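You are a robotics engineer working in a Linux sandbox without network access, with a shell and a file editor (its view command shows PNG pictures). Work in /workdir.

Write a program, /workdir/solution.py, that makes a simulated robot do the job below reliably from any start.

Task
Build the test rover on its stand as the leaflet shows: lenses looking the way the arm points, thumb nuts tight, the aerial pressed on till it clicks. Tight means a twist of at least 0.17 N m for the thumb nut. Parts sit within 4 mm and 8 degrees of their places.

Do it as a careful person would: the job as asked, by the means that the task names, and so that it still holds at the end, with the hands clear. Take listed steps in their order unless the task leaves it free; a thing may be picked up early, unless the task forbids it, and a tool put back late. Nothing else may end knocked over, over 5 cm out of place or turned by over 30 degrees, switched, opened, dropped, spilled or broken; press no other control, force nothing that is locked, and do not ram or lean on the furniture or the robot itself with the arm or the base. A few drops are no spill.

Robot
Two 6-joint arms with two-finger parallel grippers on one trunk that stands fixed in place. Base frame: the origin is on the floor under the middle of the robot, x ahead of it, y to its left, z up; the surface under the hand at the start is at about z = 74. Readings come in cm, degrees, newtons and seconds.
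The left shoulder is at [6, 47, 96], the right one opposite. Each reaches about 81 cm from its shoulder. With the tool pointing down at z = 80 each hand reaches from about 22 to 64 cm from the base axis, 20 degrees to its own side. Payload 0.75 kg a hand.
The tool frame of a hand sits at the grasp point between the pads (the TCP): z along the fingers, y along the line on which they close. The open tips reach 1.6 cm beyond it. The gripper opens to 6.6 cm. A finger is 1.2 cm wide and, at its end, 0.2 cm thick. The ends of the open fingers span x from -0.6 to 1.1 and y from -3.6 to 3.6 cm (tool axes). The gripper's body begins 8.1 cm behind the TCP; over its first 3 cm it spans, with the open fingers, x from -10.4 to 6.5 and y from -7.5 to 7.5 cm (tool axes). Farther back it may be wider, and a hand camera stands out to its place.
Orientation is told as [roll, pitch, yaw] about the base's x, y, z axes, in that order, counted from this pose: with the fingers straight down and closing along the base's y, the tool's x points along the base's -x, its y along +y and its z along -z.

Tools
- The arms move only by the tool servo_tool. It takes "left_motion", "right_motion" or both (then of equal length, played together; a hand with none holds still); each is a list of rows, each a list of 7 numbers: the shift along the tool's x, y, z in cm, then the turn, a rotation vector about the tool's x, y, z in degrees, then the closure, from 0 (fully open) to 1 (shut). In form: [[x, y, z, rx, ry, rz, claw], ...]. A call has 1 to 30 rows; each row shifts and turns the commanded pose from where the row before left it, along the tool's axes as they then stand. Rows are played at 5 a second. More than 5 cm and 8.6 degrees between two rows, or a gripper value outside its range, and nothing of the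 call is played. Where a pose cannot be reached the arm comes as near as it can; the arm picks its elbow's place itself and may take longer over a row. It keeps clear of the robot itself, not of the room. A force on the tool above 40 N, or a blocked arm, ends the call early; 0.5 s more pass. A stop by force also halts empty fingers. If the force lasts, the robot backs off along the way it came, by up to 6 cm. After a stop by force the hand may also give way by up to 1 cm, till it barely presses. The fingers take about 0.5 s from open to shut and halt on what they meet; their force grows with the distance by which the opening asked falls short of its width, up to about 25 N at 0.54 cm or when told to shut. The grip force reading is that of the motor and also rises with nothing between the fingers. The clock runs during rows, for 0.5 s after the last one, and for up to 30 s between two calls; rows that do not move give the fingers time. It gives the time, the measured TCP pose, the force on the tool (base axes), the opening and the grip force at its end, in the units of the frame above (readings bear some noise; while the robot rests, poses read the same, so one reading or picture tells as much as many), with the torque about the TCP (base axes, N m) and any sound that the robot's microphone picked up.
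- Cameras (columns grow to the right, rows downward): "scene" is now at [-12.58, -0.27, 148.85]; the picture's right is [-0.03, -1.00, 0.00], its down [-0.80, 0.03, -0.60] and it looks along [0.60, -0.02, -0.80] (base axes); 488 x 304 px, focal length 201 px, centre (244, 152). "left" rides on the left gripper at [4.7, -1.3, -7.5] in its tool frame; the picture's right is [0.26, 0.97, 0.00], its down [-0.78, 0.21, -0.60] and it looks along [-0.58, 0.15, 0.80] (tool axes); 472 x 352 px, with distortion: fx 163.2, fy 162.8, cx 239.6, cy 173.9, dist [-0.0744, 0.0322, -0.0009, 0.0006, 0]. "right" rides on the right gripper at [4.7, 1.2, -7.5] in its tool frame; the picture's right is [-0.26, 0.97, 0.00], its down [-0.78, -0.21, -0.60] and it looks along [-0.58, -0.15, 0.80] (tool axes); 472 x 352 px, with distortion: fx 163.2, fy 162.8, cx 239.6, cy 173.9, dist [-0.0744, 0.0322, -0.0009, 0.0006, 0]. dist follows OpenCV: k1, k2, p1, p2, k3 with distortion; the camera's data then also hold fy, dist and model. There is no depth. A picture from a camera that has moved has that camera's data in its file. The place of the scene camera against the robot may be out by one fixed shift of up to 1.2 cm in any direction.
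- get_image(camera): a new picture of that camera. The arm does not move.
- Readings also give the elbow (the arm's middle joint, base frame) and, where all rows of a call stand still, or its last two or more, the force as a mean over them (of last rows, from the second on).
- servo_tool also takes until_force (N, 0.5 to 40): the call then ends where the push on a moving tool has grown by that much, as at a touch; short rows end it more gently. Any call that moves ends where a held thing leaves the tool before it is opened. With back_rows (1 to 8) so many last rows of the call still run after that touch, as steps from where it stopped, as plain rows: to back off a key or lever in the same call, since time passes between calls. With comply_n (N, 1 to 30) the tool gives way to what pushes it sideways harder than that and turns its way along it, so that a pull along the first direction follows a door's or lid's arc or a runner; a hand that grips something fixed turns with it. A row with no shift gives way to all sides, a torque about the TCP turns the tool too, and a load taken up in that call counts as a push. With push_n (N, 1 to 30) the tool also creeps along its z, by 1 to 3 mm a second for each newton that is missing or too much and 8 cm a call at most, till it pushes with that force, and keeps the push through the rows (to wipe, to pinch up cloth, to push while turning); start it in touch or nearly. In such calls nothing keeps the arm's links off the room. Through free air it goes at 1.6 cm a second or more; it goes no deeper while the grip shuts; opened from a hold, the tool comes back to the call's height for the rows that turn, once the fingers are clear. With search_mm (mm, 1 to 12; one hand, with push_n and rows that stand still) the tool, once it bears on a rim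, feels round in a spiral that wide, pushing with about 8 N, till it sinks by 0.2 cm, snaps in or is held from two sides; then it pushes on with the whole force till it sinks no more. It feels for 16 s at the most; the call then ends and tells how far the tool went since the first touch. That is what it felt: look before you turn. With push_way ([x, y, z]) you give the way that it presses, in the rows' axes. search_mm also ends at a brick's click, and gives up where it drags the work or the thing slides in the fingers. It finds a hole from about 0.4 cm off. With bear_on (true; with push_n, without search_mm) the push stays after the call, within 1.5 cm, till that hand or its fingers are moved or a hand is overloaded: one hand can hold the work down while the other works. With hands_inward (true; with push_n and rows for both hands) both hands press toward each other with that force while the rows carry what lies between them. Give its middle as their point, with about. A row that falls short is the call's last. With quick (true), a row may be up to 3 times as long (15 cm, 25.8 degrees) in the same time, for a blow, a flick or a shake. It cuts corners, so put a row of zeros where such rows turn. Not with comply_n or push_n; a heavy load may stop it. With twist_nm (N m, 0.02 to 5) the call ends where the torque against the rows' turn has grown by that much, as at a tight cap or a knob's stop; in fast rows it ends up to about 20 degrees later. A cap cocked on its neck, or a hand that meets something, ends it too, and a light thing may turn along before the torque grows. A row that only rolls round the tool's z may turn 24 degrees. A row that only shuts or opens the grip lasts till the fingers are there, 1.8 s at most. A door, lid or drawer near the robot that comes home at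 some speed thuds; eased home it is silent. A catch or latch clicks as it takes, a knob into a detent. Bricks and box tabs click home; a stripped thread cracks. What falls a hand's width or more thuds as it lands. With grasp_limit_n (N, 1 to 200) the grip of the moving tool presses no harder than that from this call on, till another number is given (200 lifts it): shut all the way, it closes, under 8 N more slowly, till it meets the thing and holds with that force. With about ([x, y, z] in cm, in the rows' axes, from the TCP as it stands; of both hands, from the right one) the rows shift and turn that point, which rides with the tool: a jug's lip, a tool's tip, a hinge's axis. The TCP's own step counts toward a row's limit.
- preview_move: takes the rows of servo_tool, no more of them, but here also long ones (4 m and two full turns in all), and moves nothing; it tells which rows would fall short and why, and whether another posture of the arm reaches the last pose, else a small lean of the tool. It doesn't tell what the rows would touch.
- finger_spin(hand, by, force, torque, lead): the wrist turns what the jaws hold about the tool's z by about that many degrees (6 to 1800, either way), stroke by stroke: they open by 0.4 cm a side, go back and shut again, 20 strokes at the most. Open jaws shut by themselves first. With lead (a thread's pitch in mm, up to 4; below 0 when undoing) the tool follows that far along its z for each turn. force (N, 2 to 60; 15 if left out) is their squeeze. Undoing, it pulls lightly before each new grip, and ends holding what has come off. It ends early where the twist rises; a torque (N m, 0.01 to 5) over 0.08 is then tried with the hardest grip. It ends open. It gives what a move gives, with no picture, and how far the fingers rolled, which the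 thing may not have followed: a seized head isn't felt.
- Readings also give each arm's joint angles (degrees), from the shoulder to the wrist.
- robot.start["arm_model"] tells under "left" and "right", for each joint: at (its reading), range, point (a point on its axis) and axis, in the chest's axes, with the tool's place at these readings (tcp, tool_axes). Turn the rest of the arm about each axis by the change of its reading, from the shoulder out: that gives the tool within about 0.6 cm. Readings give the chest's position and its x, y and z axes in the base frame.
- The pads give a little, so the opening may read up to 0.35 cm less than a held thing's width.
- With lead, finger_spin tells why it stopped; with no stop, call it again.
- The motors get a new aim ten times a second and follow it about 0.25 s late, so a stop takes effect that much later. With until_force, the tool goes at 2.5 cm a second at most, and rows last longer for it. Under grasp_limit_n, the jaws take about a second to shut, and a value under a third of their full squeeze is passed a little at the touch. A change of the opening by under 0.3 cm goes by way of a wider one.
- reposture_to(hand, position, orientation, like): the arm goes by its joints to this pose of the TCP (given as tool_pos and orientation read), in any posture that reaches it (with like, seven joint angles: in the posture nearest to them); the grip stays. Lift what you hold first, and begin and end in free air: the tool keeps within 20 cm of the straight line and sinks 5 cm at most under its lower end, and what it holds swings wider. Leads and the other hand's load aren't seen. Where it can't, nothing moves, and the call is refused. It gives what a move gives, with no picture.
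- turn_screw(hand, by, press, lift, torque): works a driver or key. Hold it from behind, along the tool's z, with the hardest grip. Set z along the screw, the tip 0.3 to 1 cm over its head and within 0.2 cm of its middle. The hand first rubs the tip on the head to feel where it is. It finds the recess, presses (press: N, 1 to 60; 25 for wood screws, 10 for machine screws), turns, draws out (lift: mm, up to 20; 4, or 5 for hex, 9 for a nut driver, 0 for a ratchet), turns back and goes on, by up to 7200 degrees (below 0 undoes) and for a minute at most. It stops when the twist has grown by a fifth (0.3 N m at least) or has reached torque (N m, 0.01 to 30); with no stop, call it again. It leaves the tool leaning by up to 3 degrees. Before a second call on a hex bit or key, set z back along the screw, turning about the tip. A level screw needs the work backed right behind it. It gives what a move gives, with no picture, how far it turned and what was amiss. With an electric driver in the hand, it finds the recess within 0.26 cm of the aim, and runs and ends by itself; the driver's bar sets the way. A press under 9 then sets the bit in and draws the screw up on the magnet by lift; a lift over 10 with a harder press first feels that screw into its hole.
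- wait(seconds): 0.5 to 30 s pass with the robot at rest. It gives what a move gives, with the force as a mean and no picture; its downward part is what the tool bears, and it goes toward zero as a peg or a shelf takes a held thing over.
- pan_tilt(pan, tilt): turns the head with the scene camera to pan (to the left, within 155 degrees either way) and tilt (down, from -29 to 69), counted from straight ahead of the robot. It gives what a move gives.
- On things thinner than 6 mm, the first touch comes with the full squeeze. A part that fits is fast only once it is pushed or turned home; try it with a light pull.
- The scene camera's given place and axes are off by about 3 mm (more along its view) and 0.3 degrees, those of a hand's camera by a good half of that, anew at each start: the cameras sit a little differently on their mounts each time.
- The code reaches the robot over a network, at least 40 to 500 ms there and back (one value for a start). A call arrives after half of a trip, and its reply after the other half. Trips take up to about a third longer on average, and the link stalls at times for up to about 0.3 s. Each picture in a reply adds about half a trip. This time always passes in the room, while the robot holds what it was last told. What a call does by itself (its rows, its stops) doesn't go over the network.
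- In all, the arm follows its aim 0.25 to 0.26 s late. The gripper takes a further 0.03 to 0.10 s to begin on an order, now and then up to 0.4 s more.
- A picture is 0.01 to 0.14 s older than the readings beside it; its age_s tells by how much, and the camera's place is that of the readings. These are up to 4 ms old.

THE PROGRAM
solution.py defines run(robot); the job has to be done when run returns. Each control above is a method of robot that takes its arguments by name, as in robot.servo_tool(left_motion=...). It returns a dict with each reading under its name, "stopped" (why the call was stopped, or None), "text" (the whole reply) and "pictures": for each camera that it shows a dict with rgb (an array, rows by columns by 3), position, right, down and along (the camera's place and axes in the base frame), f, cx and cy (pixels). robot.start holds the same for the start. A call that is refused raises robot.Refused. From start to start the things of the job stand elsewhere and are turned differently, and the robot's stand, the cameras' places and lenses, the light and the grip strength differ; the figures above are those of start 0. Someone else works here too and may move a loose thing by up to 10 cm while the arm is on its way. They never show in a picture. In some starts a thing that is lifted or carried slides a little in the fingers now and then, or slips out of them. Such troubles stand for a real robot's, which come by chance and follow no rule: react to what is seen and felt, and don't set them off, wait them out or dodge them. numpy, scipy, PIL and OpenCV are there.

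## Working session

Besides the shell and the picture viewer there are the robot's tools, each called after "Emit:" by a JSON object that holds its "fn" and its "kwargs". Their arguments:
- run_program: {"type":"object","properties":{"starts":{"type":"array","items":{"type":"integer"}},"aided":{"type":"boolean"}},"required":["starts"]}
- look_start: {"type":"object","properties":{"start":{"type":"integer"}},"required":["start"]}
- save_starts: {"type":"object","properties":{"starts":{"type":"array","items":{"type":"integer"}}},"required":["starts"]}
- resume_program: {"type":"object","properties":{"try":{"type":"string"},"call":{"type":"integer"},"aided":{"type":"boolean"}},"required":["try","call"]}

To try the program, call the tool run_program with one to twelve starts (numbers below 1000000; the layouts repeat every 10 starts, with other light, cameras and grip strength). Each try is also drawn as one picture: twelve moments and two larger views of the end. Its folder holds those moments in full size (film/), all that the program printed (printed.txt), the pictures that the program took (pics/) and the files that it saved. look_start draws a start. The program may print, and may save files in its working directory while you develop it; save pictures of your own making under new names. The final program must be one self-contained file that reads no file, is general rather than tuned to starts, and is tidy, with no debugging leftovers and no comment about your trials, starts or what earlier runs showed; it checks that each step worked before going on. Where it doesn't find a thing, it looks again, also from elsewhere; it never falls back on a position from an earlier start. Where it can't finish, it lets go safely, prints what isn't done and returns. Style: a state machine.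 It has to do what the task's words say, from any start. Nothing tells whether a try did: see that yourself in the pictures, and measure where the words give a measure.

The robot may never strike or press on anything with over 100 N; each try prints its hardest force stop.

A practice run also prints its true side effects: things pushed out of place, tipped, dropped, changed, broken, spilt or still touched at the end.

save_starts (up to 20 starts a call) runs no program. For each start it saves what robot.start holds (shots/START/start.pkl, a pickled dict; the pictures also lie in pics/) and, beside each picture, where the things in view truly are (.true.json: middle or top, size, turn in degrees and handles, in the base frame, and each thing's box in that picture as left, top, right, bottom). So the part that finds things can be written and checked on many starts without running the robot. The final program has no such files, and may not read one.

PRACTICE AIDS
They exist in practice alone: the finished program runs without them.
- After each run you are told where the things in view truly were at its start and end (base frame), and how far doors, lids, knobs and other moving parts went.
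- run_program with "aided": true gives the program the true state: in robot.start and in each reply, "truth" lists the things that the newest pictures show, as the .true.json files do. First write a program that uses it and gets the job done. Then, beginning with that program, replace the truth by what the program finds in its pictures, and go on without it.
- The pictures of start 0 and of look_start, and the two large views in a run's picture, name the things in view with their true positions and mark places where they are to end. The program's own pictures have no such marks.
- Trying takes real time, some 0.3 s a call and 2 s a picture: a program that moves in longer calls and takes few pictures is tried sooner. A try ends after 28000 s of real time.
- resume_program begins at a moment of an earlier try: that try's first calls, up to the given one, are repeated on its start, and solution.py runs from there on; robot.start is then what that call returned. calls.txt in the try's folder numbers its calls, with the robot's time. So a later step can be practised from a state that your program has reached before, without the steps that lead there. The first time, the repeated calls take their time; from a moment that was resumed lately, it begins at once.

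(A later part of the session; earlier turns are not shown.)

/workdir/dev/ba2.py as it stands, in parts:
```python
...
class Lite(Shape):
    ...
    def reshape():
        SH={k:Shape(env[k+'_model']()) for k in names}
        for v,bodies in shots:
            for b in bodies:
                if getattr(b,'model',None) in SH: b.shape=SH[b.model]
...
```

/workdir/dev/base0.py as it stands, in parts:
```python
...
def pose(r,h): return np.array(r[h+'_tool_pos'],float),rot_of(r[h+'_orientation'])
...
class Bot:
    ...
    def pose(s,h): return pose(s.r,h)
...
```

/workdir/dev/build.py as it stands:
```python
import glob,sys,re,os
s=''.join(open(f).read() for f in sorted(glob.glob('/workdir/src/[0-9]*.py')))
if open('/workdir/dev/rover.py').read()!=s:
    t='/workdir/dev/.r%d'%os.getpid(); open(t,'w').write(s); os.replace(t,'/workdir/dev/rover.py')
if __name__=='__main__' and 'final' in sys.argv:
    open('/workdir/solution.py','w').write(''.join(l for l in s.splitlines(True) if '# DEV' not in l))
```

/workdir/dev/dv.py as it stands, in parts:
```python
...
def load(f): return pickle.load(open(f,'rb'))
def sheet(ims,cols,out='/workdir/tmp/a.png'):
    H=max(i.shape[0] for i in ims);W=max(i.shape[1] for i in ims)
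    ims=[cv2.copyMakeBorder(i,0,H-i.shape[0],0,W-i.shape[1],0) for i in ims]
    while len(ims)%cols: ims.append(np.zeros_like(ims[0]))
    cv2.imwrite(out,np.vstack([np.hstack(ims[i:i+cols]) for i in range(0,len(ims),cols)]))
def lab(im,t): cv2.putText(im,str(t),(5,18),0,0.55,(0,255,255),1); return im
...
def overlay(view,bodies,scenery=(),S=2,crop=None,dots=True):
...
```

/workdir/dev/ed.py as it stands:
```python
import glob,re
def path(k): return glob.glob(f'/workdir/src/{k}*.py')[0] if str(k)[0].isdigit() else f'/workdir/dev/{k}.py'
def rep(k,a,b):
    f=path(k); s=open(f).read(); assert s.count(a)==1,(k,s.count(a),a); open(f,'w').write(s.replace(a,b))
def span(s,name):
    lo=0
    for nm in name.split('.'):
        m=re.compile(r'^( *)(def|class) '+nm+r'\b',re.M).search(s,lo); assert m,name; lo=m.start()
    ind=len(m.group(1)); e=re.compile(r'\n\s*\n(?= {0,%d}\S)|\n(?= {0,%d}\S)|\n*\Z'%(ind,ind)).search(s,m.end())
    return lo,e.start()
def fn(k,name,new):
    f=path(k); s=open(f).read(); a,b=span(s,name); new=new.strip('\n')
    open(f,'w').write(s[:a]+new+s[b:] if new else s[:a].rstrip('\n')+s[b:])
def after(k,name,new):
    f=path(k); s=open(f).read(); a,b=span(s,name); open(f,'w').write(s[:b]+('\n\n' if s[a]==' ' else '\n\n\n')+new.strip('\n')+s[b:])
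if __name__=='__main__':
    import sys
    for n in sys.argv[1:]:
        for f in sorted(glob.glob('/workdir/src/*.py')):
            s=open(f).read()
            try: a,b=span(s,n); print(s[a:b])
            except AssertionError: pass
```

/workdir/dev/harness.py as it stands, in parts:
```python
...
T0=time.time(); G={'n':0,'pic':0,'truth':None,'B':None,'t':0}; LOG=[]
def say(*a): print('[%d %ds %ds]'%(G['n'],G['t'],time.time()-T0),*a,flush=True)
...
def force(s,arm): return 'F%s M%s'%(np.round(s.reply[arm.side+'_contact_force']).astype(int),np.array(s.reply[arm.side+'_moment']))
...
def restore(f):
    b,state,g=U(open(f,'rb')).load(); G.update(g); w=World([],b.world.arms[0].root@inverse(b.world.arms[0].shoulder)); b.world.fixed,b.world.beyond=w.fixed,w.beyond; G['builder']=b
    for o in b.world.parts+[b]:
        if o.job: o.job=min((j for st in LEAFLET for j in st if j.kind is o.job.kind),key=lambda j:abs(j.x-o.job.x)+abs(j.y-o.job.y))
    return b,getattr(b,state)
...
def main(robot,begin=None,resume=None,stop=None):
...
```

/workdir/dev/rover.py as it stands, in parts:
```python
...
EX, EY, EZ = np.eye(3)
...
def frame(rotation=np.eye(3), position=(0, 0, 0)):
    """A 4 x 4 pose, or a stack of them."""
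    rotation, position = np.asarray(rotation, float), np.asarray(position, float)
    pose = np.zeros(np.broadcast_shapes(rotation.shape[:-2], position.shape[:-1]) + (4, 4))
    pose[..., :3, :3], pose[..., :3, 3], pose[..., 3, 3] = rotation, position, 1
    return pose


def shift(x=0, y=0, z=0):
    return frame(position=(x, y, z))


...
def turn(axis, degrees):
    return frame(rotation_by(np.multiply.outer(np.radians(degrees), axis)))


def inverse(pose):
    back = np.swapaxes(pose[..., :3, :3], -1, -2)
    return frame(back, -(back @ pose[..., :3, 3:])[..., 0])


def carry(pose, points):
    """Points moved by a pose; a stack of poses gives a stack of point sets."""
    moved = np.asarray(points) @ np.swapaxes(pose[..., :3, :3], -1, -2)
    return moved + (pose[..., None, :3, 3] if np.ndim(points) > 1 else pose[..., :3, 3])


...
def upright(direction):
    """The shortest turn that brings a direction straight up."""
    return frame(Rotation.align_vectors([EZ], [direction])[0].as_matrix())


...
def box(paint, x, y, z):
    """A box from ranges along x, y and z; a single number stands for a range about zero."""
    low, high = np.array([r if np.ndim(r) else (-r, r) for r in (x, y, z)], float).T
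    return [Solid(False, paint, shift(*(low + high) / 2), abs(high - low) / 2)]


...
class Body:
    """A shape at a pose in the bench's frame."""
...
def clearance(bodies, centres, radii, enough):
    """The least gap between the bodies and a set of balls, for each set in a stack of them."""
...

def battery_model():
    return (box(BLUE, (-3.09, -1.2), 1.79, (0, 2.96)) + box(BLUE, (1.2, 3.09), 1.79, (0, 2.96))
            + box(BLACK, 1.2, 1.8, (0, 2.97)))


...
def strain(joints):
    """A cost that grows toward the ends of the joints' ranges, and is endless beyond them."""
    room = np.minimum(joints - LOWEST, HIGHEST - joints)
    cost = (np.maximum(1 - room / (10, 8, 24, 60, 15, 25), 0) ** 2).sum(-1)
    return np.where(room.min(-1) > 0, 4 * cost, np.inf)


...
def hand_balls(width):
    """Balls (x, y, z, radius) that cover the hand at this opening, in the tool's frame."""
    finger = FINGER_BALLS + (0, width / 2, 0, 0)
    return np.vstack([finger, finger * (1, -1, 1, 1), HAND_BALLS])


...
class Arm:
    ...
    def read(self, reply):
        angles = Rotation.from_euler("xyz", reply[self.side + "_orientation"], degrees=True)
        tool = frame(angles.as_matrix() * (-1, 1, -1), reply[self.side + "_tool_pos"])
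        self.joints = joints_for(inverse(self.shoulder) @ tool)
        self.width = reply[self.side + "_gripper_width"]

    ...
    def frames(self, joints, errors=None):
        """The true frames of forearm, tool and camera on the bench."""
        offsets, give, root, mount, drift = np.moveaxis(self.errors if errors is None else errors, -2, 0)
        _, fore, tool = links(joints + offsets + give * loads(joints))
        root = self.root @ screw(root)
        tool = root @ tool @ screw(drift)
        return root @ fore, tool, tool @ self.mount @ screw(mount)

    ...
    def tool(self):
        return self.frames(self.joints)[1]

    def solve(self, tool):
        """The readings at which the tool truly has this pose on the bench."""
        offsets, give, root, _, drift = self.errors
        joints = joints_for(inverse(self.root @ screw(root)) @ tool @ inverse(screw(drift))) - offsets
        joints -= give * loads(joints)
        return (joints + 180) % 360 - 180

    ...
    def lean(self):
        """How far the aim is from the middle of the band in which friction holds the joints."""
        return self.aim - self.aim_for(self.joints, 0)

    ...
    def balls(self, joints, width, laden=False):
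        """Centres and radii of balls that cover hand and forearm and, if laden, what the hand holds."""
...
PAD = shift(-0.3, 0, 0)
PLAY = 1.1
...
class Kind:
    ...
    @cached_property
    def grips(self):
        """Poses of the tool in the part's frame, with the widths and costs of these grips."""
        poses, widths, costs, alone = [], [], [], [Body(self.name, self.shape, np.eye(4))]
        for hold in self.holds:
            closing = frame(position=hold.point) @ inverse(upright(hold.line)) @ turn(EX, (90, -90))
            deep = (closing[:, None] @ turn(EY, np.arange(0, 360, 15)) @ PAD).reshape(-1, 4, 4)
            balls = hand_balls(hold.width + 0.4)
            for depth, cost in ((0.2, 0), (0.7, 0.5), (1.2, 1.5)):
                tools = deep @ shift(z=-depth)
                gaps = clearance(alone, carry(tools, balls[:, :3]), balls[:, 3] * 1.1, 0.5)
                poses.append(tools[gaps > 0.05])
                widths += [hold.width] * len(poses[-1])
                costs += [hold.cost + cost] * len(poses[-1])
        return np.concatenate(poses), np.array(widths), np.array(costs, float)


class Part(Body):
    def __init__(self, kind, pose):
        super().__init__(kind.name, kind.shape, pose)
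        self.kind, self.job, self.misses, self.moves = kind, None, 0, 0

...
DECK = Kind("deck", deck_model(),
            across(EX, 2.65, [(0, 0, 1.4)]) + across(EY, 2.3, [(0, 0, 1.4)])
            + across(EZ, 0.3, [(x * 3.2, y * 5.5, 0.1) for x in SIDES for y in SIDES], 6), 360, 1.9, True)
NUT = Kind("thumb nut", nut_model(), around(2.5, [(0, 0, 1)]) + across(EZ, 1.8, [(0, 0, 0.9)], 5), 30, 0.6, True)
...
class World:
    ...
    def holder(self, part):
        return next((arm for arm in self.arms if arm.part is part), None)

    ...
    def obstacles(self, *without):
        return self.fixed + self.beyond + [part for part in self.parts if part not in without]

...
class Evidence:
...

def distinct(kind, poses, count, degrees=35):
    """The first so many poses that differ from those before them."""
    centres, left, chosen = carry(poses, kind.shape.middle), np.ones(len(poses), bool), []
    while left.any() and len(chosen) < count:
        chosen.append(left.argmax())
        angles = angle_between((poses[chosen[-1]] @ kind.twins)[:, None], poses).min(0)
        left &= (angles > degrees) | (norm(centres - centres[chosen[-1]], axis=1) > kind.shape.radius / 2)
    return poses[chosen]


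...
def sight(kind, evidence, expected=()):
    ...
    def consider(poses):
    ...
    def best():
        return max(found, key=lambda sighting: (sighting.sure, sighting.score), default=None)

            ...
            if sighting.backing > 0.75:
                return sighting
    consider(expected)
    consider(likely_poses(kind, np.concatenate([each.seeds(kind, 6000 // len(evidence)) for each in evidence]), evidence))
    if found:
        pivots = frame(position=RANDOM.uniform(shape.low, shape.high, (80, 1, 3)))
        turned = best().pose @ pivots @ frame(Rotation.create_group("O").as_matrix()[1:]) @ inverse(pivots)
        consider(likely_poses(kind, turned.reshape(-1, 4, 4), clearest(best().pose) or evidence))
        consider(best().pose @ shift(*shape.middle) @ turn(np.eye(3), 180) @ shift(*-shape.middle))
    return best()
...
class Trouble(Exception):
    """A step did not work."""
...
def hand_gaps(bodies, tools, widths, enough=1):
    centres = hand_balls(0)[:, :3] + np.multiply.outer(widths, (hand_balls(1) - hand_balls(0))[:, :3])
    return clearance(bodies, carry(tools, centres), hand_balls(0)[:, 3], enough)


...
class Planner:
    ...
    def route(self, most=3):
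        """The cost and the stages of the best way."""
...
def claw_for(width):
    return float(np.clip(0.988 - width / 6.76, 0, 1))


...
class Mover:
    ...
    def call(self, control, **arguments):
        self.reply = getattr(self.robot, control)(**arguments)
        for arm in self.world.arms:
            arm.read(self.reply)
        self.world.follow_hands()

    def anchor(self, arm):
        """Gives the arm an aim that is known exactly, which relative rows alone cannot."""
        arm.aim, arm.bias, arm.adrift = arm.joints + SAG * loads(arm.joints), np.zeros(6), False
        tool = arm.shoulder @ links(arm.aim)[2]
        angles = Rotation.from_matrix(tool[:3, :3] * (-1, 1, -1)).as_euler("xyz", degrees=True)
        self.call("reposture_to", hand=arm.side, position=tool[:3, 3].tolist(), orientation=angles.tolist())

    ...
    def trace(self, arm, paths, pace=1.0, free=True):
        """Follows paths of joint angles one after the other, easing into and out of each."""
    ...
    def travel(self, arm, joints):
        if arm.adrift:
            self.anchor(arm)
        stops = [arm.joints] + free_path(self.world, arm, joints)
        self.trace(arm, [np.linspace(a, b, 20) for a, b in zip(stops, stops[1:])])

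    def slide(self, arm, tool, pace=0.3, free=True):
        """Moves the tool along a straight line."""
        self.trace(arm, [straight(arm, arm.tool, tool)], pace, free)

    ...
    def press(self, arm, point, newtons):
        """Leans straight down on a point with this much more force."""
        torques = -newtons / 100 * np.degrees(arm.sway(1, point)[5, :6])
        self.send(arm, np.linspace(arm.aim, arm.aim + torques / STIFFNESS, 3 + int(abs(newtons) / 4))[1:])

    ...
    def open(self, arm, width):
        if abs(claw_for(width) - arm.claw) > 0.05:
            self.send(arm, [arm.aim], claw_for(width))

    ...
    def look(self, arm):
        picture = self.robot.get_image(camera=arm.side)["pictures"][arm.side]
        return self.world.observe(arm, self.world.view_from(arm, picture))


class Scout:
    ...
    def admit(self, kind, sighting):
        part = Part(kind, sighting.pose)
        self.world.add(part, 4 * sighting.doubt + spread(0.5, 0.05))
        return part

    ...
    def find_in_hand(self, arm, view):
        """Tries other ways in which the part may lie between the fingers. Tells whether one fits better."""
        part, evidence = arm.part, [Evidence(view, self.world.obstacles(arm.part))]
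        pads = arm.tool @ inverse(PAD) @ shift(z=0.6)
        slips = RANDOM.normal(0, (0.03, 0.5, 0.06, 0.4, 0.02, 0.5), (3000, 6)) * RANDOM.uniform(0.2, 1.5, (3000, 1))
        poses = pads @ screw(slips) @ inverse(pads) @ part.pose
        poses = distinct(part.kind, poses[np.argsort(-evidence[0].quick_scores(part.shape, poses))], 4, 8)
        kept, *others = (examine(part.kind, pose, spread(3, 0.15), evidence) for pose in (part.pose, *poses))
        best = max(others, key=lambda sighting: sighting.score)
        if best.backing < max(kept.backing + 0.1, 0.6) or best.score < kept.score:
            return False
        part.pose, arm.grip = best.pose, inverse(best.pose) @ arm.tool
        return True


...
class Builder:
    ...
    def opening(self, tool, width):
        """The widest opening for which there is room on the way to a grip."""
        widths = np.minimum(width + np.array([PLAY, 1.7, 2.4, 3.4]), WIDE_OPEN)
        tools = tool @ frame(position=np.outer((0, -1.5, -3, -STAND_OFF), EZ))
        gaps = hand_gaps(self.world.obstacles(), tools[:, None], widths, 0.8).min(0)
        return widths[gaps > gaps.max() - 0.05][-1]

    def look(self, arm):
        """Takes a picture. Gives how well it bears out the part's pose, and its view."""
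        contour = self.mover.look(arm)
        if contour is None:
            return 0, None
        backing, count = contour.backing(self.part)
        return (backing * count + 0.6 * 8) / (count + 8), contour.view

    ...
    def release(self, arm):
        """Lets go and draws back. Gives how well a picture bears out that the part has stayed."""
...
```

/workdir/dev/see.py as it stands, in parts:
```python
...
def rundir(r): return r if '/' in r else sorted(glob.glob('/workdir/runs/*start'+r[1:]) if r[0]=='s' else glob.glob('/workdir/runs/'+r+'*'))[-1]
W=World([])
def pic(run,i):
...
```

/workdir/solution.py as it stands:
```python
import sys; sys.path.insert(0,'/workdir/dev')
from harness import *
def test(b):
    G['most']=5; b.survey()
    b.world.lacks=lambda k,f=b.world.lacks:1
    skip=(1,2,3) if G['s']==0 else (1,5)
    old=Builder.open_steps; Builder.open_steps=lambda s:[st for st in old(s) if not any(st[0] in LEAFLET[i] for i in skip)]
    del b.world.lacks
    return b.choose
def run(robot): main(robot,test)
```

```bash
cd /workdir/dev; ./lg 022s0 40 66 150 | sed -E 's/M\[[^]]*\]//' | grep -v "travel\|CHOOSE\|PLAN"; echo;  ./lg 022s7 88 93 150 | grep -v travel; echo; ./lg 022s7 186 206 160 | sed -E 's/M\[[^]]*\]//; s/err \[[^]]*\]//'
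```

```text
40 look 18 left .84 cam .1 .06
40 admit chassis [-14. 31.3 3.1] .95 est-true [.07 .05 .05] yaw -90/-90 tilt 0/0
40 route 5.5 (0.0s) [('right', .3, 'SEAT', 'tilt 30')]
40 PICK chassis (-.44, -.48)
44 look 19 right .91 cam .4 .67 .96/442 moved [.2 0. .1 -.02 -.03 .01] est-true [.05 .02 .06] yaw -90/-90 tilt 0/0
45 slide r err [0. 0. -.1 .24 .05 -.11] F[-2 -7 2]  
46 look 20 right .91 cam .1 .03 .96/418 moved [0. .1 -.1 -.01 .02 .02] est-true [.04 .05 .08] yaw -90/-90 tilt 0/0
47 slide r err [.2 -.3 -.3 .17 -.07 .37] F[-4 -12 4]  
49 settle r err [0. -.1 -0. .23 -0. .06] F[-4 -13 4]  
50 TROUBLE the grip missed in ['pick', 'take']
50 RECOVER chassis (-.44, -.48)
52 INSPECT chassis (-.44, -.48)
55 look 21 left .87 cam .1 .04
57 look 22 left .85 cam .1 .09
57 admit chassis [-14.5 31.8 3.2] .93 est-true [-.01 -.01 .05] yaw -91/-91 tilt 0/0
57 route 7.7 (0.0s) [('right', .3, 'SEAT', 'tilt 30')]
57 PICK chassis (-.44, -.48)
61 look 23 right .88 cam .2 .11 .93/471 moved [.4 .1 -.1 .01 -.02 .02] est-true [-0. -.03 .07] yaw -91/-91 tilt 0/0
62 slide r err [-.1 .1 .3 -.25 .06 -.36] F[-4 -12 2]  
63 look 24 right .89 cam .1 .05 .95/438 moved [0. -0. -0. -.01 -.01 .01] est-true [-.01 -.04 .08] yaw -91/-91 tilt 0/0
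64 slide r err [1.2 -.9 .6 -.56 .97 1.73] F[-7 -12 14]  
66 TROUBLE something is in the way in ['pick', 'take', 'settle']
66 RECOVER chassis (-.44, -.48)

88 look 30 right .88 cam .1 .07 .98/58 moved [.2 -.9 -0. -.04 .02 .18] est-true [.08 .05 .33] yaw -90/-90 tilt 2/0
91 look 31 right .84 cam .2 .08
93 look 32 right .76 cam .2 .10
93 admit computer [-.6 -4.5 7.3] .89 est-true [-.1 -.29 .92] yaw 89/-90 tilt 9/0
93 TROUBLE it does not sit in ['check']
93 RECOVER computer (3.8, 0)
93 CHOOSE computer (3.8, 0)

186 slide r  F[3 7 -5]  
187 look 63 right .75 cam .1 .07 .53/99 moved [.5 .9 1. -.21 -.06 .09] est-true [-.02 .02 -.05] yaw 45/45 tilt 2/179
187 in_hand False [0. 0. 0. 0. 0. 0.] [.53 .41 .43 .53 .47]
187 PLAN battery (-4, 0)
187 route 3.8 (0.0s) [('right', 3.54, 'SEAT', 'tilt 30')]
187 FIT battery (-4, 0)
188 travel right [26 44 62 30 59 -73] dq [-.34 -.51 .71 -.73 -.28 .28]
189 look 64 right .78 cam .4 .14 .53/86 moved [.2 0. .1 .04 .03 -.33] est-true [.02 .07 .01] yaw 89/88 tilt 1/179
189 in_hand False [0. 0. 0. 0. 0. 0.] [.56 .59 .55 .4 .39]
190 slide r  F[-1 0 0]  seat[-.3 -.3 0. .11 -.17 2.31]
191 look 65 right .72 cam .0 .06 .47/92 moved [.4 -.5 .4 .03 .02 0.] est-true [.03 .1 .04] yaw 90/89 tilt 1/179
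191 in_hand False [0. 0. 0. 0. 0. 0.] [.47 .53 .5 .42 .4]
192 slide r  F[-8 -4 0]  seat[-.1 .3 -.1 .03 -.1 .9]
195 settle r  F[1 1 1]  seat[-0. .2 -.2 .05 -.06 1.19]
196 slide r  F[-4 -3 6]  seat[.4 -.4 0. .21 .11 .82]
197 wiggle (0.3,) F[1 1 7]  seat[.9 -.6 0. .21 .31 .81]
198 slide r  F[0 -1 -3]  seat[-.1 .1 .3 -.05 -.01 3.6]
199 look 66 right .75 cam .1 .04 .56/89 moved [-.7 .3 -.6 .04 -0. -.06] est-true [.11 .09 -0.] yaw 90/89 tilt 1/180
199 in_hand False [0. 0. 0. 0. 0. 0.] [.55 .54 .55 .27 .4]
200 slide r  F[1 1 1]  seat[-.1 -.3 0. .01 .09 2.55]
201 look 67 right .74 cam .0 .05 .50/86 moved [-.1 .1 .1 -.01 -.02 .05] est-true [.12 .11 .05] yaw 90/89 tilt 0/179
201 in_hand False [0. 0. 0. 0. 0. 0.] [.51 .47 .53 .34 .36]
202 slide r  F[-1 0 1]  seat[-.1 .3 .4 -.06 -.04 .89]
205 settle r  F[0 0 1]  seat[0. 0. -.2 .11 -.06 1.13]
206 slide r  F[-2 -2 6]  seat[.4 -.5 0. .21 .09 .81]
```

```bash
cd /workdir/dev; cat > /tmp/t.py <<'EOF'
from see import *
ims=[]
for r,i,c,d in (('022_start0',20,0,1),('022_start0',24,0,1),('022_start7',29,4.5,0),('022_start7',29,4.5,1),('022_start7',30,4.5,1),('022_start7',63,5,0),('022_start7',62,5,0),('022_start7',61,5,0)):
    v,parts=pic(rundir(r),i); p=parts[v.d['focus']].centre if c else v.d['tool'][:3,3]+2.8*v.d['tool'][:3,2]
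    ims.append(lab(overlay(v,W.fixed+parts,S=3,crop=(p,c or 6,350),dots=d),i))
sheet(ims,4)
EOF
./py /tmp/t.py
```

```text
(no output)
```

View /workdir/tmp/a.png

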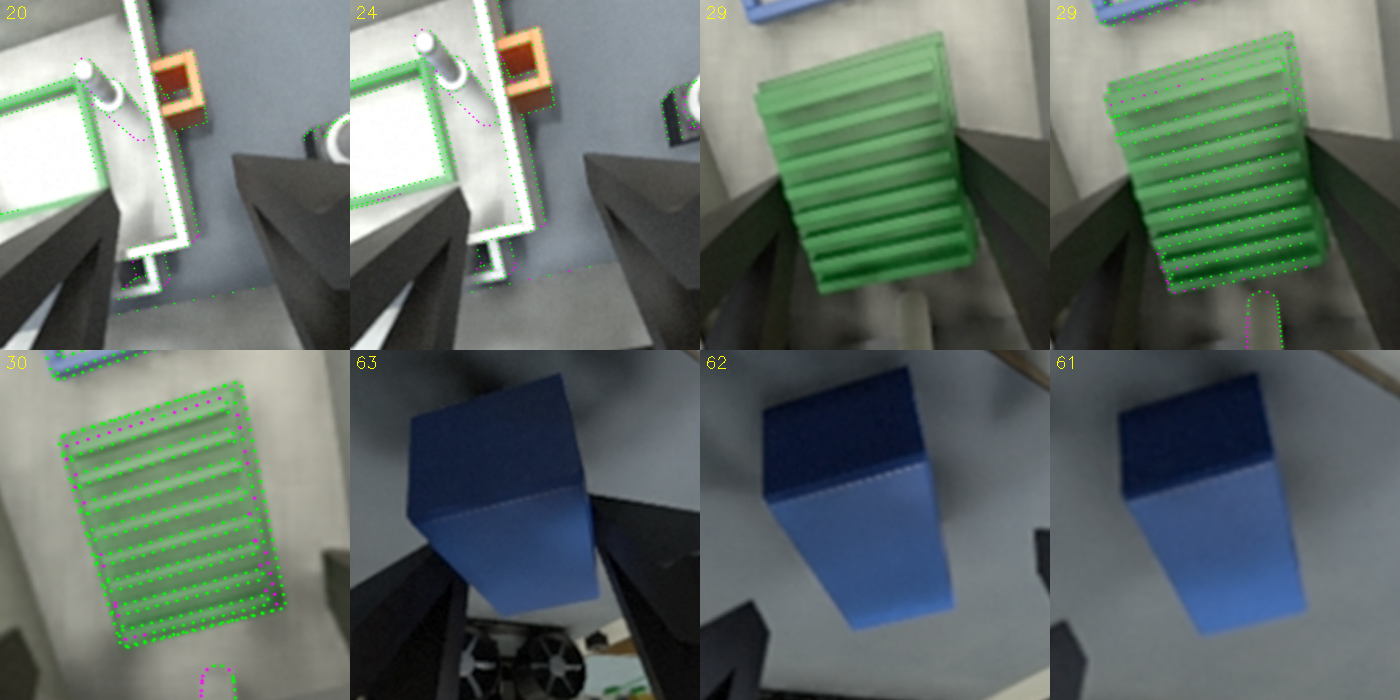

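```bash
cd /workdir/dev; cat > ck.py <<'EOF'
from see import *
import harness as H
def ck(r,n):
    f=sorted(f for f in glob.glob(rundir(r)+'/ck_%04d_%s*'%(n if isinstance(n,tuple) else (n,''))))[-1]; return H.restore(f)[0]
EOF
cat > /tmp/t.py <<'EOF'
from ck import *
for n in (40,57,72,88):
    b=ck('022_start0',(n,'pick')); s=b.route[0]; T=b.part.pose@s.grip; w=b.opening(T,s.width)
    print(s.grip[:3,3],s.grip[:3,2],'x',s.grip[:3,0],w,[hand_gaps([b.part],T@shift(z=-d),np.array([w,1.4,.6])).round(2) for d in (0,1.5)])
ims=[]
for r,i,p in [('022_start7',i,(-22,-47.8,1.3)) for i in (59,60,12)]+[('022_start0',i,(-11.5,-10.6,1.3)) for i in (8,9,11)]:
    v,parts=pic(rundir(r),i); ims.append(lab(overlay(v,[],S=6,crop=(p,5,240),dots=0),i))
sheet(ims,6)
EOF
./py /tmp/t.py
```

```text
[ 9.85 -3.06  3.32] [ 0.    0.5  -0.87] x [-0.    0.87  0.5 ] 3.6999999999999997 [array([0.12, 0.12, 0.11]), array([0.32, 0.32, 0.11])]
[ 9.85 -3.06  3.32] [ 0.    0.5  -0.87] x [-0.    0.87  0.5 ] 3.6999999999999997 [array([0.12, 0.12, 0.11]), array([0.32, 0.32, 0.11])]
[ 9.85 -3.06  3.32] [ 0.    0.5  -0.87] x [-0.    0.87  0.5 ] 3.6999999999999997 [array([0.12, 0.12, 0.11]), array([0.32, 0.32, 0.11])]
[ 9.85 -3.56  4.19] [ 0.    0.5  -0.87] x [-0.    0.87  0.5 ] 3.6999999999999997 [array([0.23, 0.23, 0.11]), array([0.28, 0.28, 0.11])]
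```

View /workdir/tmp/a.png

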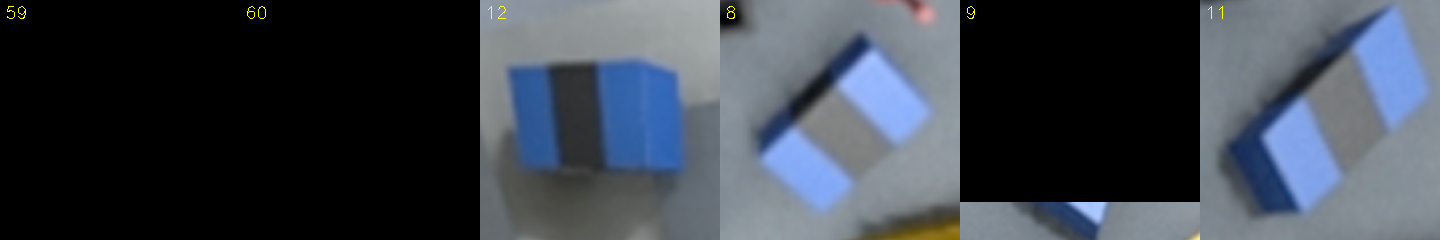

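```bash
cd /workdir/dev; cat >> ck.py <<'EOF'
def near(b,arm,q=None,width=None,k=3):
    c,r=arm.balls(arm.joints if q is None else q,width or arm.width); T=arm.frames(arm.joints if q is None else q)[1]; out=[]
    for o in b.world.obstacles():
        g=clearance([o],c[:,None],r[:,None],9); i=g.argmin(); out.append((round(float(g[i]),2),o.name,carry(inverse(T),c[i]).round(1).tolist(),carry(inverse(o.pose),c[i]).round(1).tolist()))
    return sorted(out)[:k]
EOF
cat > /tmp/t.py <<'EOF'
from ck import *
L={m['n']:m for m in load(rundir('022_start0')+'/moves.pkl')}
for n,ms in ((50,(47,49,50)),(66,(64,65,66)),(81,(79,80,81))):
    b=ck('022_start0',(n,'recover')); a=b.world.arms[1]; print(a.width)
    for m in ms:
        if m in L: print(m,L[m]['F'],near(b,a,L[m]['q'],3.7,2))
EOF
./py /tmp/t.py
```

```text
1.63
47 [-4.2, -11.7, 3.6] [(0.4, 'chassis', [-0.0, -2.5, -1.5], [7.4, -3.7, 5.0]), (0.9, 'mast', [1.9, 3.2, -5.2], [-0.9, 2.9, 9.2])]
49 [-4.4, -12.6, 4.3] [(0.29, 'chassis', [-0.1, -2.7, -2.5], [7.1, -4.1, 5.5]), (1.02, 'mast', [1.8, 3.3, -7.0], [-1.8, 2.9, 10.4])]
50 [-2.2, -4.2, 4.0] [(0.26, 'chassis', [-0.1, -2.7, -2.5], [7.2, -4.0, 5.4]), (0.94, 'mast', [1.8, 3.3, -7.0], [-1.7, 2.8, 10.3])]
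3.63
64 [-7.0, -11.9, 14.4] [(0.61, 'chassis', [-0.1, -2.3, -0.0], [6.6, -3.8, 5.0]), (2.67, 'mast', [1.9, 3.2, -5.2], [-2.3, 4.4, 10.6])]
65 [-8.2, -12.8, 13.2] [(0.73, 'chassis', [-0.4, 2.0, 1.5], [10.9, -2.9, 3.5]), (2.56, 'mast', [1.9, 3.2, -5.2], [-2.1, 4.3, 10.6])]
66 [-9.6, -13.5, 21.2] [(0.52, 'chassis', [0.8, 2.0, 1.5], [11.2, -1.5, 4.1]), (1.99, 'mast', [1.9, 3.2, -5.2], [-1.6, 3.9, 10.5])]
1.63
79 [-4.5, -11.4, 3.4] [(0.47, 'chassis', [-0.0, -2.5, -1.5], [7.2, -3.6, 4.9]), (0.55, 'mast', [1.3, 5.7, -10.0], [-2.9, 0.6, 12.9])]
80 [-4.8, -11.0, 4.7] [(0.18, 'chassis', [-0.0, -2.5, -1.5], [7.3, -3.8, 4.7]), (0.55, 'mast', [1.3, 5.7, -10.0], [-3.0, 0.6, 12.8])]
81 [-1.9, -2.6, 3.2] [(0.21, 'chassis', [-0.1, -2.7, -2.5], [7.1, -4.2, 5.4]), (0.4, 'mast', [1.3, 5.7, -10.0], [-2.9, 0.6, 12.7])]
```

```bash
cd /workdir/dev; cat > /tmp/e.py <<'EOF'
from ed import *
fn(55,'Kind.grips','''
    def grips(self):
        """Poses of the tool in the part's frame, with the widths and costs of these grips."""
        poses, widths, costs, alone = [], [], [], [Body(self.name, self.shape, np.eye(4))]

        def touches(tools, width):
            balls = hand_balls(width)
            return clearance(alone, carry(tools, balls[:, :3]), balls[:, 3] * 1.1, 0.5) < 0.05

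        for hold, (depth, cost) in itertools.product(self.holds, ((0.2, 0), (0.7, 0.5), (1.2, 1.5))):
            closing = frame(position=hold.point) @ inverse(upright(hold.line)) @ turn(EX, (90, -90))
            tools = (closing[:, None] @ turn(EY, np.arange(0, 360, 15)) @ PAD @ shift(z=-depth)).reshape(-1, 4, 4)
            tools = tools[~touches(tools, hold.width + 0.4)]
            errors = frame(position=[(0.45, 0, 0.2), (-0.35, 0, 0.2)])[:, None]
            tight = touches(tools @ errors, hold.width + 0.4).any(0) | touches(tools, hold.width + PLAY + 0.4)
            poses += list(tools)
            widths += [hold.width] * len(tools)
            costs += list(hold.cost + cost + 3 * tight)
        return np.array(poses), np.array(widths), np.array(costs, float)
''')
fn(30,'battery_model','''
def battery_model():
    return box(BLUE, 3.09, 1.78, (0, 2.96)) + box(BLACK, 1.2, 1.8, (0.2, 2.98))
''')
rep(78,"""        kept, *others =""","""        poses = [*poses, *flipped(part.shape, part.pose)]
        kept, *others =""")
rep(65,"consider(best().pose @ shift(*shape.middle) @ turn(np.eye(3), 180) @ shift(*-shape.middle))","consider(flipped(shape, best().pose))")
after(65,'distinct','''
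def flipped(shape, pose):
    return pose @ shift(*shape.middle) @ turn(np.eye(3), 180) @ shift(*-shape.middle)
''')
rep(60,"if arm.part is part), None)","if part and arm.part is part), None)")
rep(78,"        part = Part(kind, sighting.pose)\n","        upside_down = kind is NUT and sighting.pose[2, 2] < 0\n        part = Part(kind, flipped(kind.shape, sighting.pose)[0] if upside_down else sighting.pose)\n")
rep(78,"*flipped(part.shape, part.pose)]","*flipped(part.shape, part.pose)[:3 * (part.kind is not NUT)]]")
EOF
./py /tmp/e.py; ./py build.py; ./lg 022s0 154 176 160 | sed -E 's/M\[[^]]*\]//; s/err \[[^]]*\]//; s/cam [^ ]* [^ ]*//' | grep -v "PLAN\|CHOOSE"; ./py see.py 022_start0 $(ls ../runs/022_start0/p0*.pkl | tail -4 | sed -E 's/.*p0*([0-9]+).pkl/\1/') c=3.5 N=330
```

```text
154 look 51 right .79 
154 admit thumb nut [7.7 -11.7 .9] .77 est-true [.08 -.11 0.] yaw 69/176 tilt 1/0
154 route 5.0 (0.1s) [('right', 2.5, 'SEAT', 'tilt 30')]
154 PICK thumb nut (8.6, 0)
156 travel right [10 48 65 24 57 102] dq [-.05 .52 -.8 .45 .29 -.18]
157 look 52 right .80  .70/61 moved [-.1 -.2 .1 -.04 .16 -.04] est-true [.04 .05 -.04] yaw 69/176 tilt 1/0
158 slide r  F[-9 -2 1]  
159 look 53 right .81  .64/58 moved [-.5 .4 -.2 .01 -.05 -.06] est-true [.05 0. -.1] yaw 69/176 tilt 2/0
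160 slide r  F[-10 -2 1]  
160 settle r  F[-10 -2 1]  
162 slide r  F[2 0 -4]  
163 look 54 right .88  .73/26 moved [1. -.1 -.1 -0. .01 -.05] est-true [-.41 -.04 2.16] yaw 69/176 tilt 2/0
163 in_hand False [0. 0. 0. 0. 0. 0.] [.67 .65 .6 .58 .63]
163 route .3 (0.0s) [('right', 2.33, 'SEAT', 'tilt 29')]
163 FIT thumb nut (8.6, 0)
164 travel right [15 37 69 23 71 92] dq [.23 -.81 .53 .06 -.48 -.16]
165 look 55 right .87  .93/35 moved [.7 .5 -.3 .02 -.03 .04] est-true [-7.95 2.69 14.26] yaw 91/176 tilt 1/0
166 slide r  F[1 0 2]  seat[.2 .1 0. .01 .01 1.92]
167 look 56 right .88  .83/35 moved [-.3 .4 -.2 -.06 .03 -.05] est-true [-7.87 2.5 12.02] yaw 91/176 tilt 1/0
168 slide r  F[3 1 2]  seat[-.1 -.4 0. .1 .03 1.44]
171 settle r  F[1 0 2]  seat[.3 .2 0. -.07 .08 1.12]
172 slide r  F[-7 -2 5]  seat[.1 -.1 0. .01 .03 .3]
173 wiggle (0.3,) F[3 1 4]  seat[-0. .4 -0. -.09 -.04 -.39]
174 slide r  F[1 1 0]  seat[-0. .5 -0. -.09 -.04 -.39]
175 press 2 F[4 0 3]  seat[-0. .4 -0. -.09 -.03 -.4]
176 look 57 right .89  .84/35 moved [-.2 .7 -.3 .01 -.01 .02] est-true [-7.9 2.5 9.84] yaw 91/176 tilt 1/0
176 TIGHTEN thumb nut (8.6, 0)
176 END cpu 58
```

View /workdir/tmp/a.png

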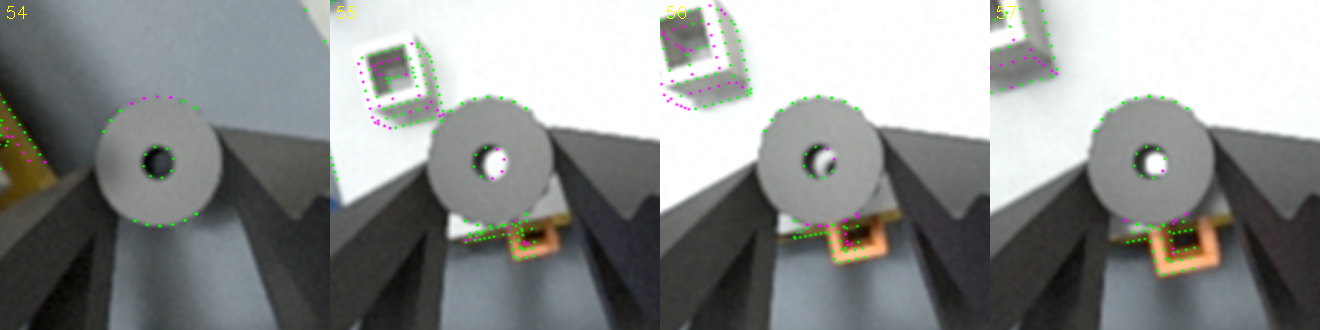

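```bash
cd /workdir/dev; cat > /tmp/e.py <<'EOF'
from ed import *
after(70,'vantage','''
def widest_swing(world, nut, opening):
    """The arm, and its tool's poses about the nut, for the best clockwise stroke round the nut's axis."""
    found = []
    for arm, tilt in itertools.product(world.arms, range(-60, 61, 10)):
        height = 0.4 + 0.85 * np.cos(np.radians(tilt)) + 0.7 * abs(np.sin(np.radians(tilt)))
        grips = shift(z=height) @ turn(EZ, -np.arange(0, 720, 6)) @ turn(EY, 180 + tilt) @ PAD @ shift(z=-0.8)
        tools = shift(*nut.pose[:3, 3]) @ grips
        joints = arm.solve(tools)
        good = ((strain(joints) < 4) & (abs(np.gradient(joints, axis=0)).max(1) < 16)
                & (hand_gaps(world.obstacles(nut), tools, opening) > 0.2))
        ends = np.flatnonzero(np.diff(np.r_[0, good, 0])).reshape(-1, 2)
        found += [(min(last - first, 40) - abs(tilt) / 8, arm, grips[first:last][:46]) for first, last in ends]
    merit, arm, grips = max(found, key=lambda swing: swing[0], default=(0, None, ()))
    if len(grips) < 5:
        raise Trouble("no room to turn the nut")
    return arm, grips
''')
EOF
./py /tmp/e.py; ./py build.py; cat > /tmp/t.py <<'EOF'
from ck import *
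b=ck('022_start0',(176,'tighten')); w=b.world; r0=[a.root for a in w.arms]; p0=b.part.pose
for dx,dy in ((0,0),(0,20),(0,10),(0,-10),(-5,15)):
    for a,r in zip(w.arms,r0): a.root=shift(-dx,-dy)@r
    for y in (0,17.2):
        b.part.pose=shift(0,y,-.3)@p0; a,g=widest_swing(w,b.part,4); print(dx,dy,y,a.side,6*len(g),np.degrees(np.arcsin(g[0,2,0])).round(),a.solve(shift(*b.part.pose[:3,3])@g[[0,-1]]).round().astype(int).tolist())
EOF
./py /tmp/t.py; cat > ../solution.py <<'EOF'
import sys; sys.path.insert(0,'/workdir/dev')
from harness import *
def test(b):
    w,m,nut=b.world,b.mover,b.part; a=w.holder(nut); deck=[p for p in w.parts if p.kind is DECK][0]
    def log(t): say(t,'z %.2f'%((nut.pose-deck.pose)[2,3]-.38),'tool',a.tool[:3,3],'lean',a.lean,force(m,a),a.width)
    m.press(a,nut.centre,4); log('pressed'); m.press(a,nut.centre,-4); T=a.tool; c=shift(*nut.pose[:3,3])
    for k in range(3):
        m.trace(a,[a.solve(c@turn(EZ,-np.linspace(20*k,20*k+20,6))@inverse(c)@T)],.8,False); log('orbit')
    b.release(a); log('released')
    a,g=widest_swing(w,nut,4); m.open(a,4); m.travel(a,a.solve(shift(*nut.pose[:3,3])@g[0]@shift(z=-4))); m.look(a)
    for s in range(10):
        T=shift(*nut.pose[:3,3])@g; m.slide(a,T[0]); m.open(a,0); tight=False
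        for k in range(0,40,10):
            m.trace(a,[a.solve(T[k:k+11])],1,False); log('turn %d'%(s*240+6*k+60))
            if abs(a.lean[5])>1.8: tight=True; break
        m.open(a,4); m.trace(a,[a.solve(T[k+10::-1])],1); m.look(a); log('seen')
        if tight: break
    m.slide(a,shift(z=6)@a.tool); m.look(a)
    return lambda:None
def run(robot): main(robot,test,'/workdir/runs/022_start0/ck_0176_tighten.pkl')
EOF
tail -1 ../runs/022_start0/calls.txt
```

```text
0 0 0 right 276 -0.0 [[26, 44, 58, -7, 79, -163], [25, 45, 57, -7, 79, 106]]
0 0 17.2 right 120 -30.0 [[32, 60, 33, 22, 77, -72], [48, 59, 36, -34, 75, 68]]
0 20 0 right 96 -30.0 [[35, 58, 36, 18, 69, -58], [49, 60, 33, -32, 71, 57]]
0 20 17.2 left 150 -20.0 [[-41, 60, 30, 18, 86, -80], [-28, 62, 27, -21, 88, 78]]
0 10 0 right 168 -10.0 [[31, 61, 26, 3, 93, -85], [38, 61, 27, -16, 93, 82]]
0 10 17.2 left 102 -40.0 [[-51, 62, 33, 35, 66, -69], [-32, 62, 33, -38, 66, 65]]
0 -10 0 right 276 -0.0 [[16, 37, 71, -7, 73, -167], [15, 38, 71, -7, 73, 102]]
0 -10 17.2 right 276 -0.0 [[32, 54, 39, -6, 88, -163], [32, 55, 38, -7, 89, 107]]
-5 15 0 right 276 -0.0 [[41, 56, 36, -6, 89, -160], [41, 57, 35, -7, 90, 110]]
-5 15 17.2 left 162 -20.0 [[-48, 60, 30, 18, 88, -86], [-35, 61, 29, -21, 89, 83]]
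176 325.0 s get_image
```

Emit:
{"fn": "resume_program", "kwargs": {"try": "022_start0", "call": 176, "aided": true}}

```text
start 0: the program ran to its end; ended at 547 s after 107 calls; force stops 0; side effects: none; picture: runs/023_start0/film.png
truly, at the start (base frame, cm): rover chassis middle [41.9, 15.0, 78.1], turned -90.0 degrees; wheel leg middle [66.8, 22.6, 79.9], turned -7.0 degrees; wheel leg middle [56.8, 15.7, 80.4], turned -90.0 degrees; wheel leg middle [50.5, 5.3, 78.9], turned -174.0 degrees; wheel leg middle [53.5, 33.0, 78.8], turned -22.0 degrees; wheel leg middle [63.2, 15.7, 80.4], turned 90.0 degrees; wheel leg middle [63.2, 7.7, 80.4], turned 90.0 degrees; rover battery middle [44.5, -26.9, 76.5], turned -56.0 degrees; rover computer middle [38.3, -52.0, 76.5], turned 82.0 degrees; rover deck middle [60.5, -50.3, 76.3], turned -90.0 degrees; solar wing middle [47.3, -40.8, 76.7], turned -90.0 degrees; solar wing middle [47.3, -55.3, 76.7], turned -90.0 degrees; camera mast middle [39.0, -0.3, 80.8], turned -90.0 degrees; camera head middle [34.1, -10.0, 76.7], turned 167.0 degrees; dish aerial middle [32.3, -20.4, 76.3], turned -112.0 degrees; coring arm middle [35.8, -32.2, 75.9], turned 116.0 degrees
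truly, at the end (base frame, cm): rover chassis middle [55.6, -17.4, 82.6], turned -90.0 degrees; wheel leg middle [66.8, 22.6, 79.9], turned -7.0 degrees; wheel leg middle [56.8, 15.7, 80.4], turned -90.0 degrees; wheel leg middle [49.3, 3.6, 77.4], turned 15.0 degrees; wheel leg middle [53.5, 33.0, 78.8], turned -22.0 degrees; wheel leg middle [63.2, 15.7, 80.4], turned 90.0 degrees; wheel leg middle [63.2, 7.7, 80.4], turned 90.0 degrees; rover battery middle [44.5, -26.9, 76.5], turned -56.0 degrees; rover computer middle [38.3, -52.0, 76.5], turned 82.0 degrees; rover deck middle [55.7, -16.8, 85.3], turned -90.0 degrees; solar wing middle [47.3, -40.8, 76.7], turned -90.0 degrees; solar wing middle [47.3, -55.3, 76.7], turned -90.0 degrees; camera mast middle [39.0, -0.3, 80.8], turned -90.0 degrees; camera head middle [34.1, -10.0, 76.7], turned 167.0 degrees; dish aerial middle [32.3, -20.4, 76.3], turned -112.0 degrees; coring arm middle [35.8, -32.2, 75.9], turned 129.0 degrees
```

```bash
cd /workdir/dev; ./lg 023s0 0 999 170 | grep -E "pressed|orbit|released|turn|seen|TEXT" | sed -E 's/tool \[[^]]* ([^] ]*)\]/t\1/; s/lean \[[^]]* ([^] ]*)\]/L\1/; s/M\[[^]]* ([^] ]*)\]/M\1/' | awk 'NR<12 || /seen|TEXT/ || NR%5==4'; tail -5 ../runs/023_start0/printed.txt | cut -c1-100;  ./py see.py 023_start0 58 59 60 64 69 70 c=3.5 N=250 n=6
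```

```text
177 pressed z .46 t11.68 L.09 F[2 2 6] M.05 2.33
179 orbit z .45 t11.68 L.66 F[5 2 1] M.12 2.33
180 orbit z .43 t11.66 L.71 F[3 2 0] M.14 2.33
181 orbit z .40 t11.63 L.08 F[5 2 0] M.09 2.33
185 released z .29 t16.91 L.36 F[7 3 -2] M-.03 3.63
192 turn 60 z .40 t11.71 L.64 F[-4 -4 -1] M.05 2.33
193 turn 120 z .40 t11.7 L.77 F[-9 -4 -2] M.12 2.33
194 turn 180 z .40 t11.67 L.45 F[1 1 -2] M.08 2.33
195 turn 240 z .40 t11.63 L.67 F[9 5 2] M.07 2.33
199 seen z .40 t11.32 L-.02 F[11 5 -1] M-.08 3.92
202 turn 300 z .40 t11.97 L.77 F[-10 -5 1] M.08 2.33
205 turn 480 z .40 t11.91 L.7 F[9 4 2] M.07 2.33
209 seen z .38 t11.72 L-.16 F[10 4 -1] M-.08 3.92
215 turn 720 z .38 t11.62 L.47 F[12 6 0] M.09 2.33
219 seen z .36 t11.74 L-.14 F[10 4 0] M-.08 3.92
225 turn 960 z .36 t11.73 L.47 F[7 3 -1] M.02 2.33
229 seen z .34 t11.74 L-.11 F[12 5 -1] M-.06 3.92
235 turn 1200 z .34 t11.7 L.47 F[9 4 0] M.12 2.33
239 seen z .31 t11.56 L-.18 F[2 0 -2] M-.04 3.92
245 turn 1440 z .31 t12.13 L.5 F[4 3 1] M.06 2.33
249 seen z .28 t11.82 L-.14 F[10 5 -2] M-.07 4.03
255 turn 1680 z .28 t11.64 L.36 F[9 4 0] M.08 2.33
259 seen z .25 t11.84 L-.15 F[8 3 -2] M-.01 3.92
265 turn 1920 z .25 t11.65 L.38 F[7 4 0] M.12 2.33
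269 seen z .24 t11.44 L-.17 F[11 6 -1] M-.12 3.92
275 turn 2160 z .24 t11.83 L.89 F[-4 -2 -3] M.19 2.37
279 seen z .22 t11.72 L-.17 F[8 4 0] M-.07 3.96
    raise Trouble(self.reply["stopped"] or "out of reach")
rover.Trouble: stopped in row 9 (right hand): the held thing left the tool; the commanded pose is no

[283 547s 717s] END cpu 3
                                                                                                    Traceback (most recent call last):
  File "/workdir/dev/see.py", line 13, in <module>
    v,parts=pic(run,int(i)); f=v.d['focus']; crop=None
            ~~~^^^^^^^^^^^^
  File "/workdir/dev/see.py", line 7, in pic
    d=load('%s/p%03d.pkl'%(run,i)); v=View(d['pic'],d['pose']); v.open=np.unpackbits(d['open']).reshape(v.open.shape); v.d=d
  File "/workdir/dev/dv.py", line 8, in load
    def load(f): return pickle.load(open(f,'rb'))
                                    ~~~~^^^^^^^^
FileNotFoundError: [Errno 2] No such file or directory: '/workdir/runs/023_start0/p069.pkl'
```

View /workdir/tmp/a.png

```text
The path /workdir/tmp/a.png does not exist. Please provide a valid path.
```

```bash
cd /workdir/dev; ./lg 023s0 262 999 170 | grep -E "turn|slide" | sed -E 's/lean \[[^]]* ([^] ]*)\]/L\1/; s/M\[[^]]* ([^] ]*)\]/M\1/; s/seat.*//'; ./py see.py 023_start0 58 59 60 64 68 c=3.5 N=280 n=5
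```

```text
262 turn 1740 z .25 tool [-.65 -8.73 11.74] L.46 F[-9 -5 0] M.12 2.33
263 turn 1800 z .25 tool [-.19 -8.71 11.83] L.71 F[-11 -6 -1] M.14 2.33
264 turn 1860 z .25 tool [-.09 -9.01 11.73] L.48 F[-4 -1 0] M.08 2.33
265 turn 1920 z .25 tool [-.29 -9.25 11.65] L.38 F[7 4 0] M.12 2.33
270 slide r err [.1 -.1 .1 -.05 .12 -.18] F[8 4 -2] M-.01 
272 turn 1980 z .24 tool [-.67 -8.7 11.67] L.73 F[5 2 0] M.08 2.33
273 turn 2040 z .24 tool [-.34 -8.71 11.77] L.46 F[-10 -6 -5] M.11 2.33
274 turn 2100 z .24 tool [-.22 -9. 11.82] L.86 F[-7 -4 -5] M.13 2.33
275 turn 2160 z .24 tool [-.37 -9.37 11.83] L.89 F[-4 -2 -3] M.19 2.37
280 slide r err [.2 -.2 -.2 .03 .03 .01] F[6 3 -1] M.07 
282 turn 2220 z .22 tool [-.21 -9.34 11.82] L.64 F[-4 -4 0] M.26 2.18
```

View /workdir/tmp/a.png

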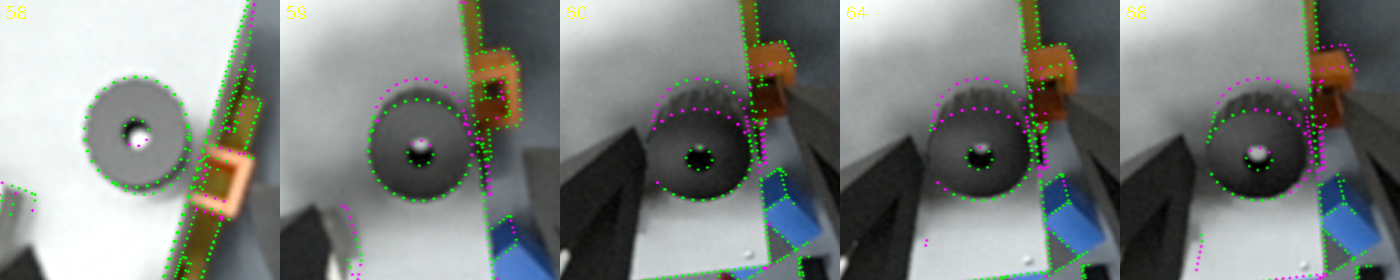

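```bash
cd /workdir/dev; tail -5 ../runs/023_start0/calls.txt | tr '\n' ';'; cat > ../solution.py <<'EOF'
import sys; sys.path.insert(0,'/workdir/dev')
from harness import *
def test(b):
    w,m,nut=b.world,b.mover,b.part; a=w.holder(nut); a.part=None; a.read(b.robot.start); a.claw=claw_for(4)
    L=[x for x in pickle.load(open('/workdir/runs/023_start0/moves.pkl','rb')) if x['n']<=269][-1]; a.aim=L['aims'][-1]
    def log(t): say(t,a.tool[:3,3],'q5 %.1f L%.2f'%(a.joints[5],a.lean[5]),force(m,a),a.width)
    m.look(a); c=shift(*nut.pose[:2,3],9.4); T0=c@turn(EZ,np.degrees(np.arctan2(-a.tool[1,0],-a.tool[0,0])))@shift(z=1.1)@turn(EY,180)@PAD@shift(z=-.8)
    def spin(tw,n,step):
        m.slide(a,T0); m.open(a,0); log('shut')
        m.call('servo_tool',right_motion=[[0,0,0,0,0,step,1]]*n,twist_nm=tw,about=[.3,0,0]); a.aim=a.joints; log('twist %s %s'%(tw,step)); m.open(a,4); m.anchor(a)
    for tw,n,step in((.06,28,8),(.06,28,8),(.12,20,4),(.17,20,4),(.22,20,4),(.3,20,4),(.4,15,4),(.12,10,-3),(.2,10,-3)):
        try: spin(tw,n,step)
        except Exception as e: say('ERR',e)
        m.travel(a,a.solve(T0)) if 0 else m.trace(a,[np.linspace(a.joints,a.solve(T0),10)])
    m.slide(a,T0); m.call('finger_spin',hand='right',by=360,torque=.25,lead=1); log('spin'); m.anchor(a)
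    m.slide(a,shift(z=6)@a.tool); m.look(a)
    return lambda:None
def run(robot): main(robot,test,'/workdir/runs/022_start0/ck_0176_tighten.pkl')
EOF
```

```text
279 539.4 s get_image;280 540.8 s servo_tool;281 541.9 s servo_tool;282 544.3 s servo_tool;283 547.2 s servo_tool;
```

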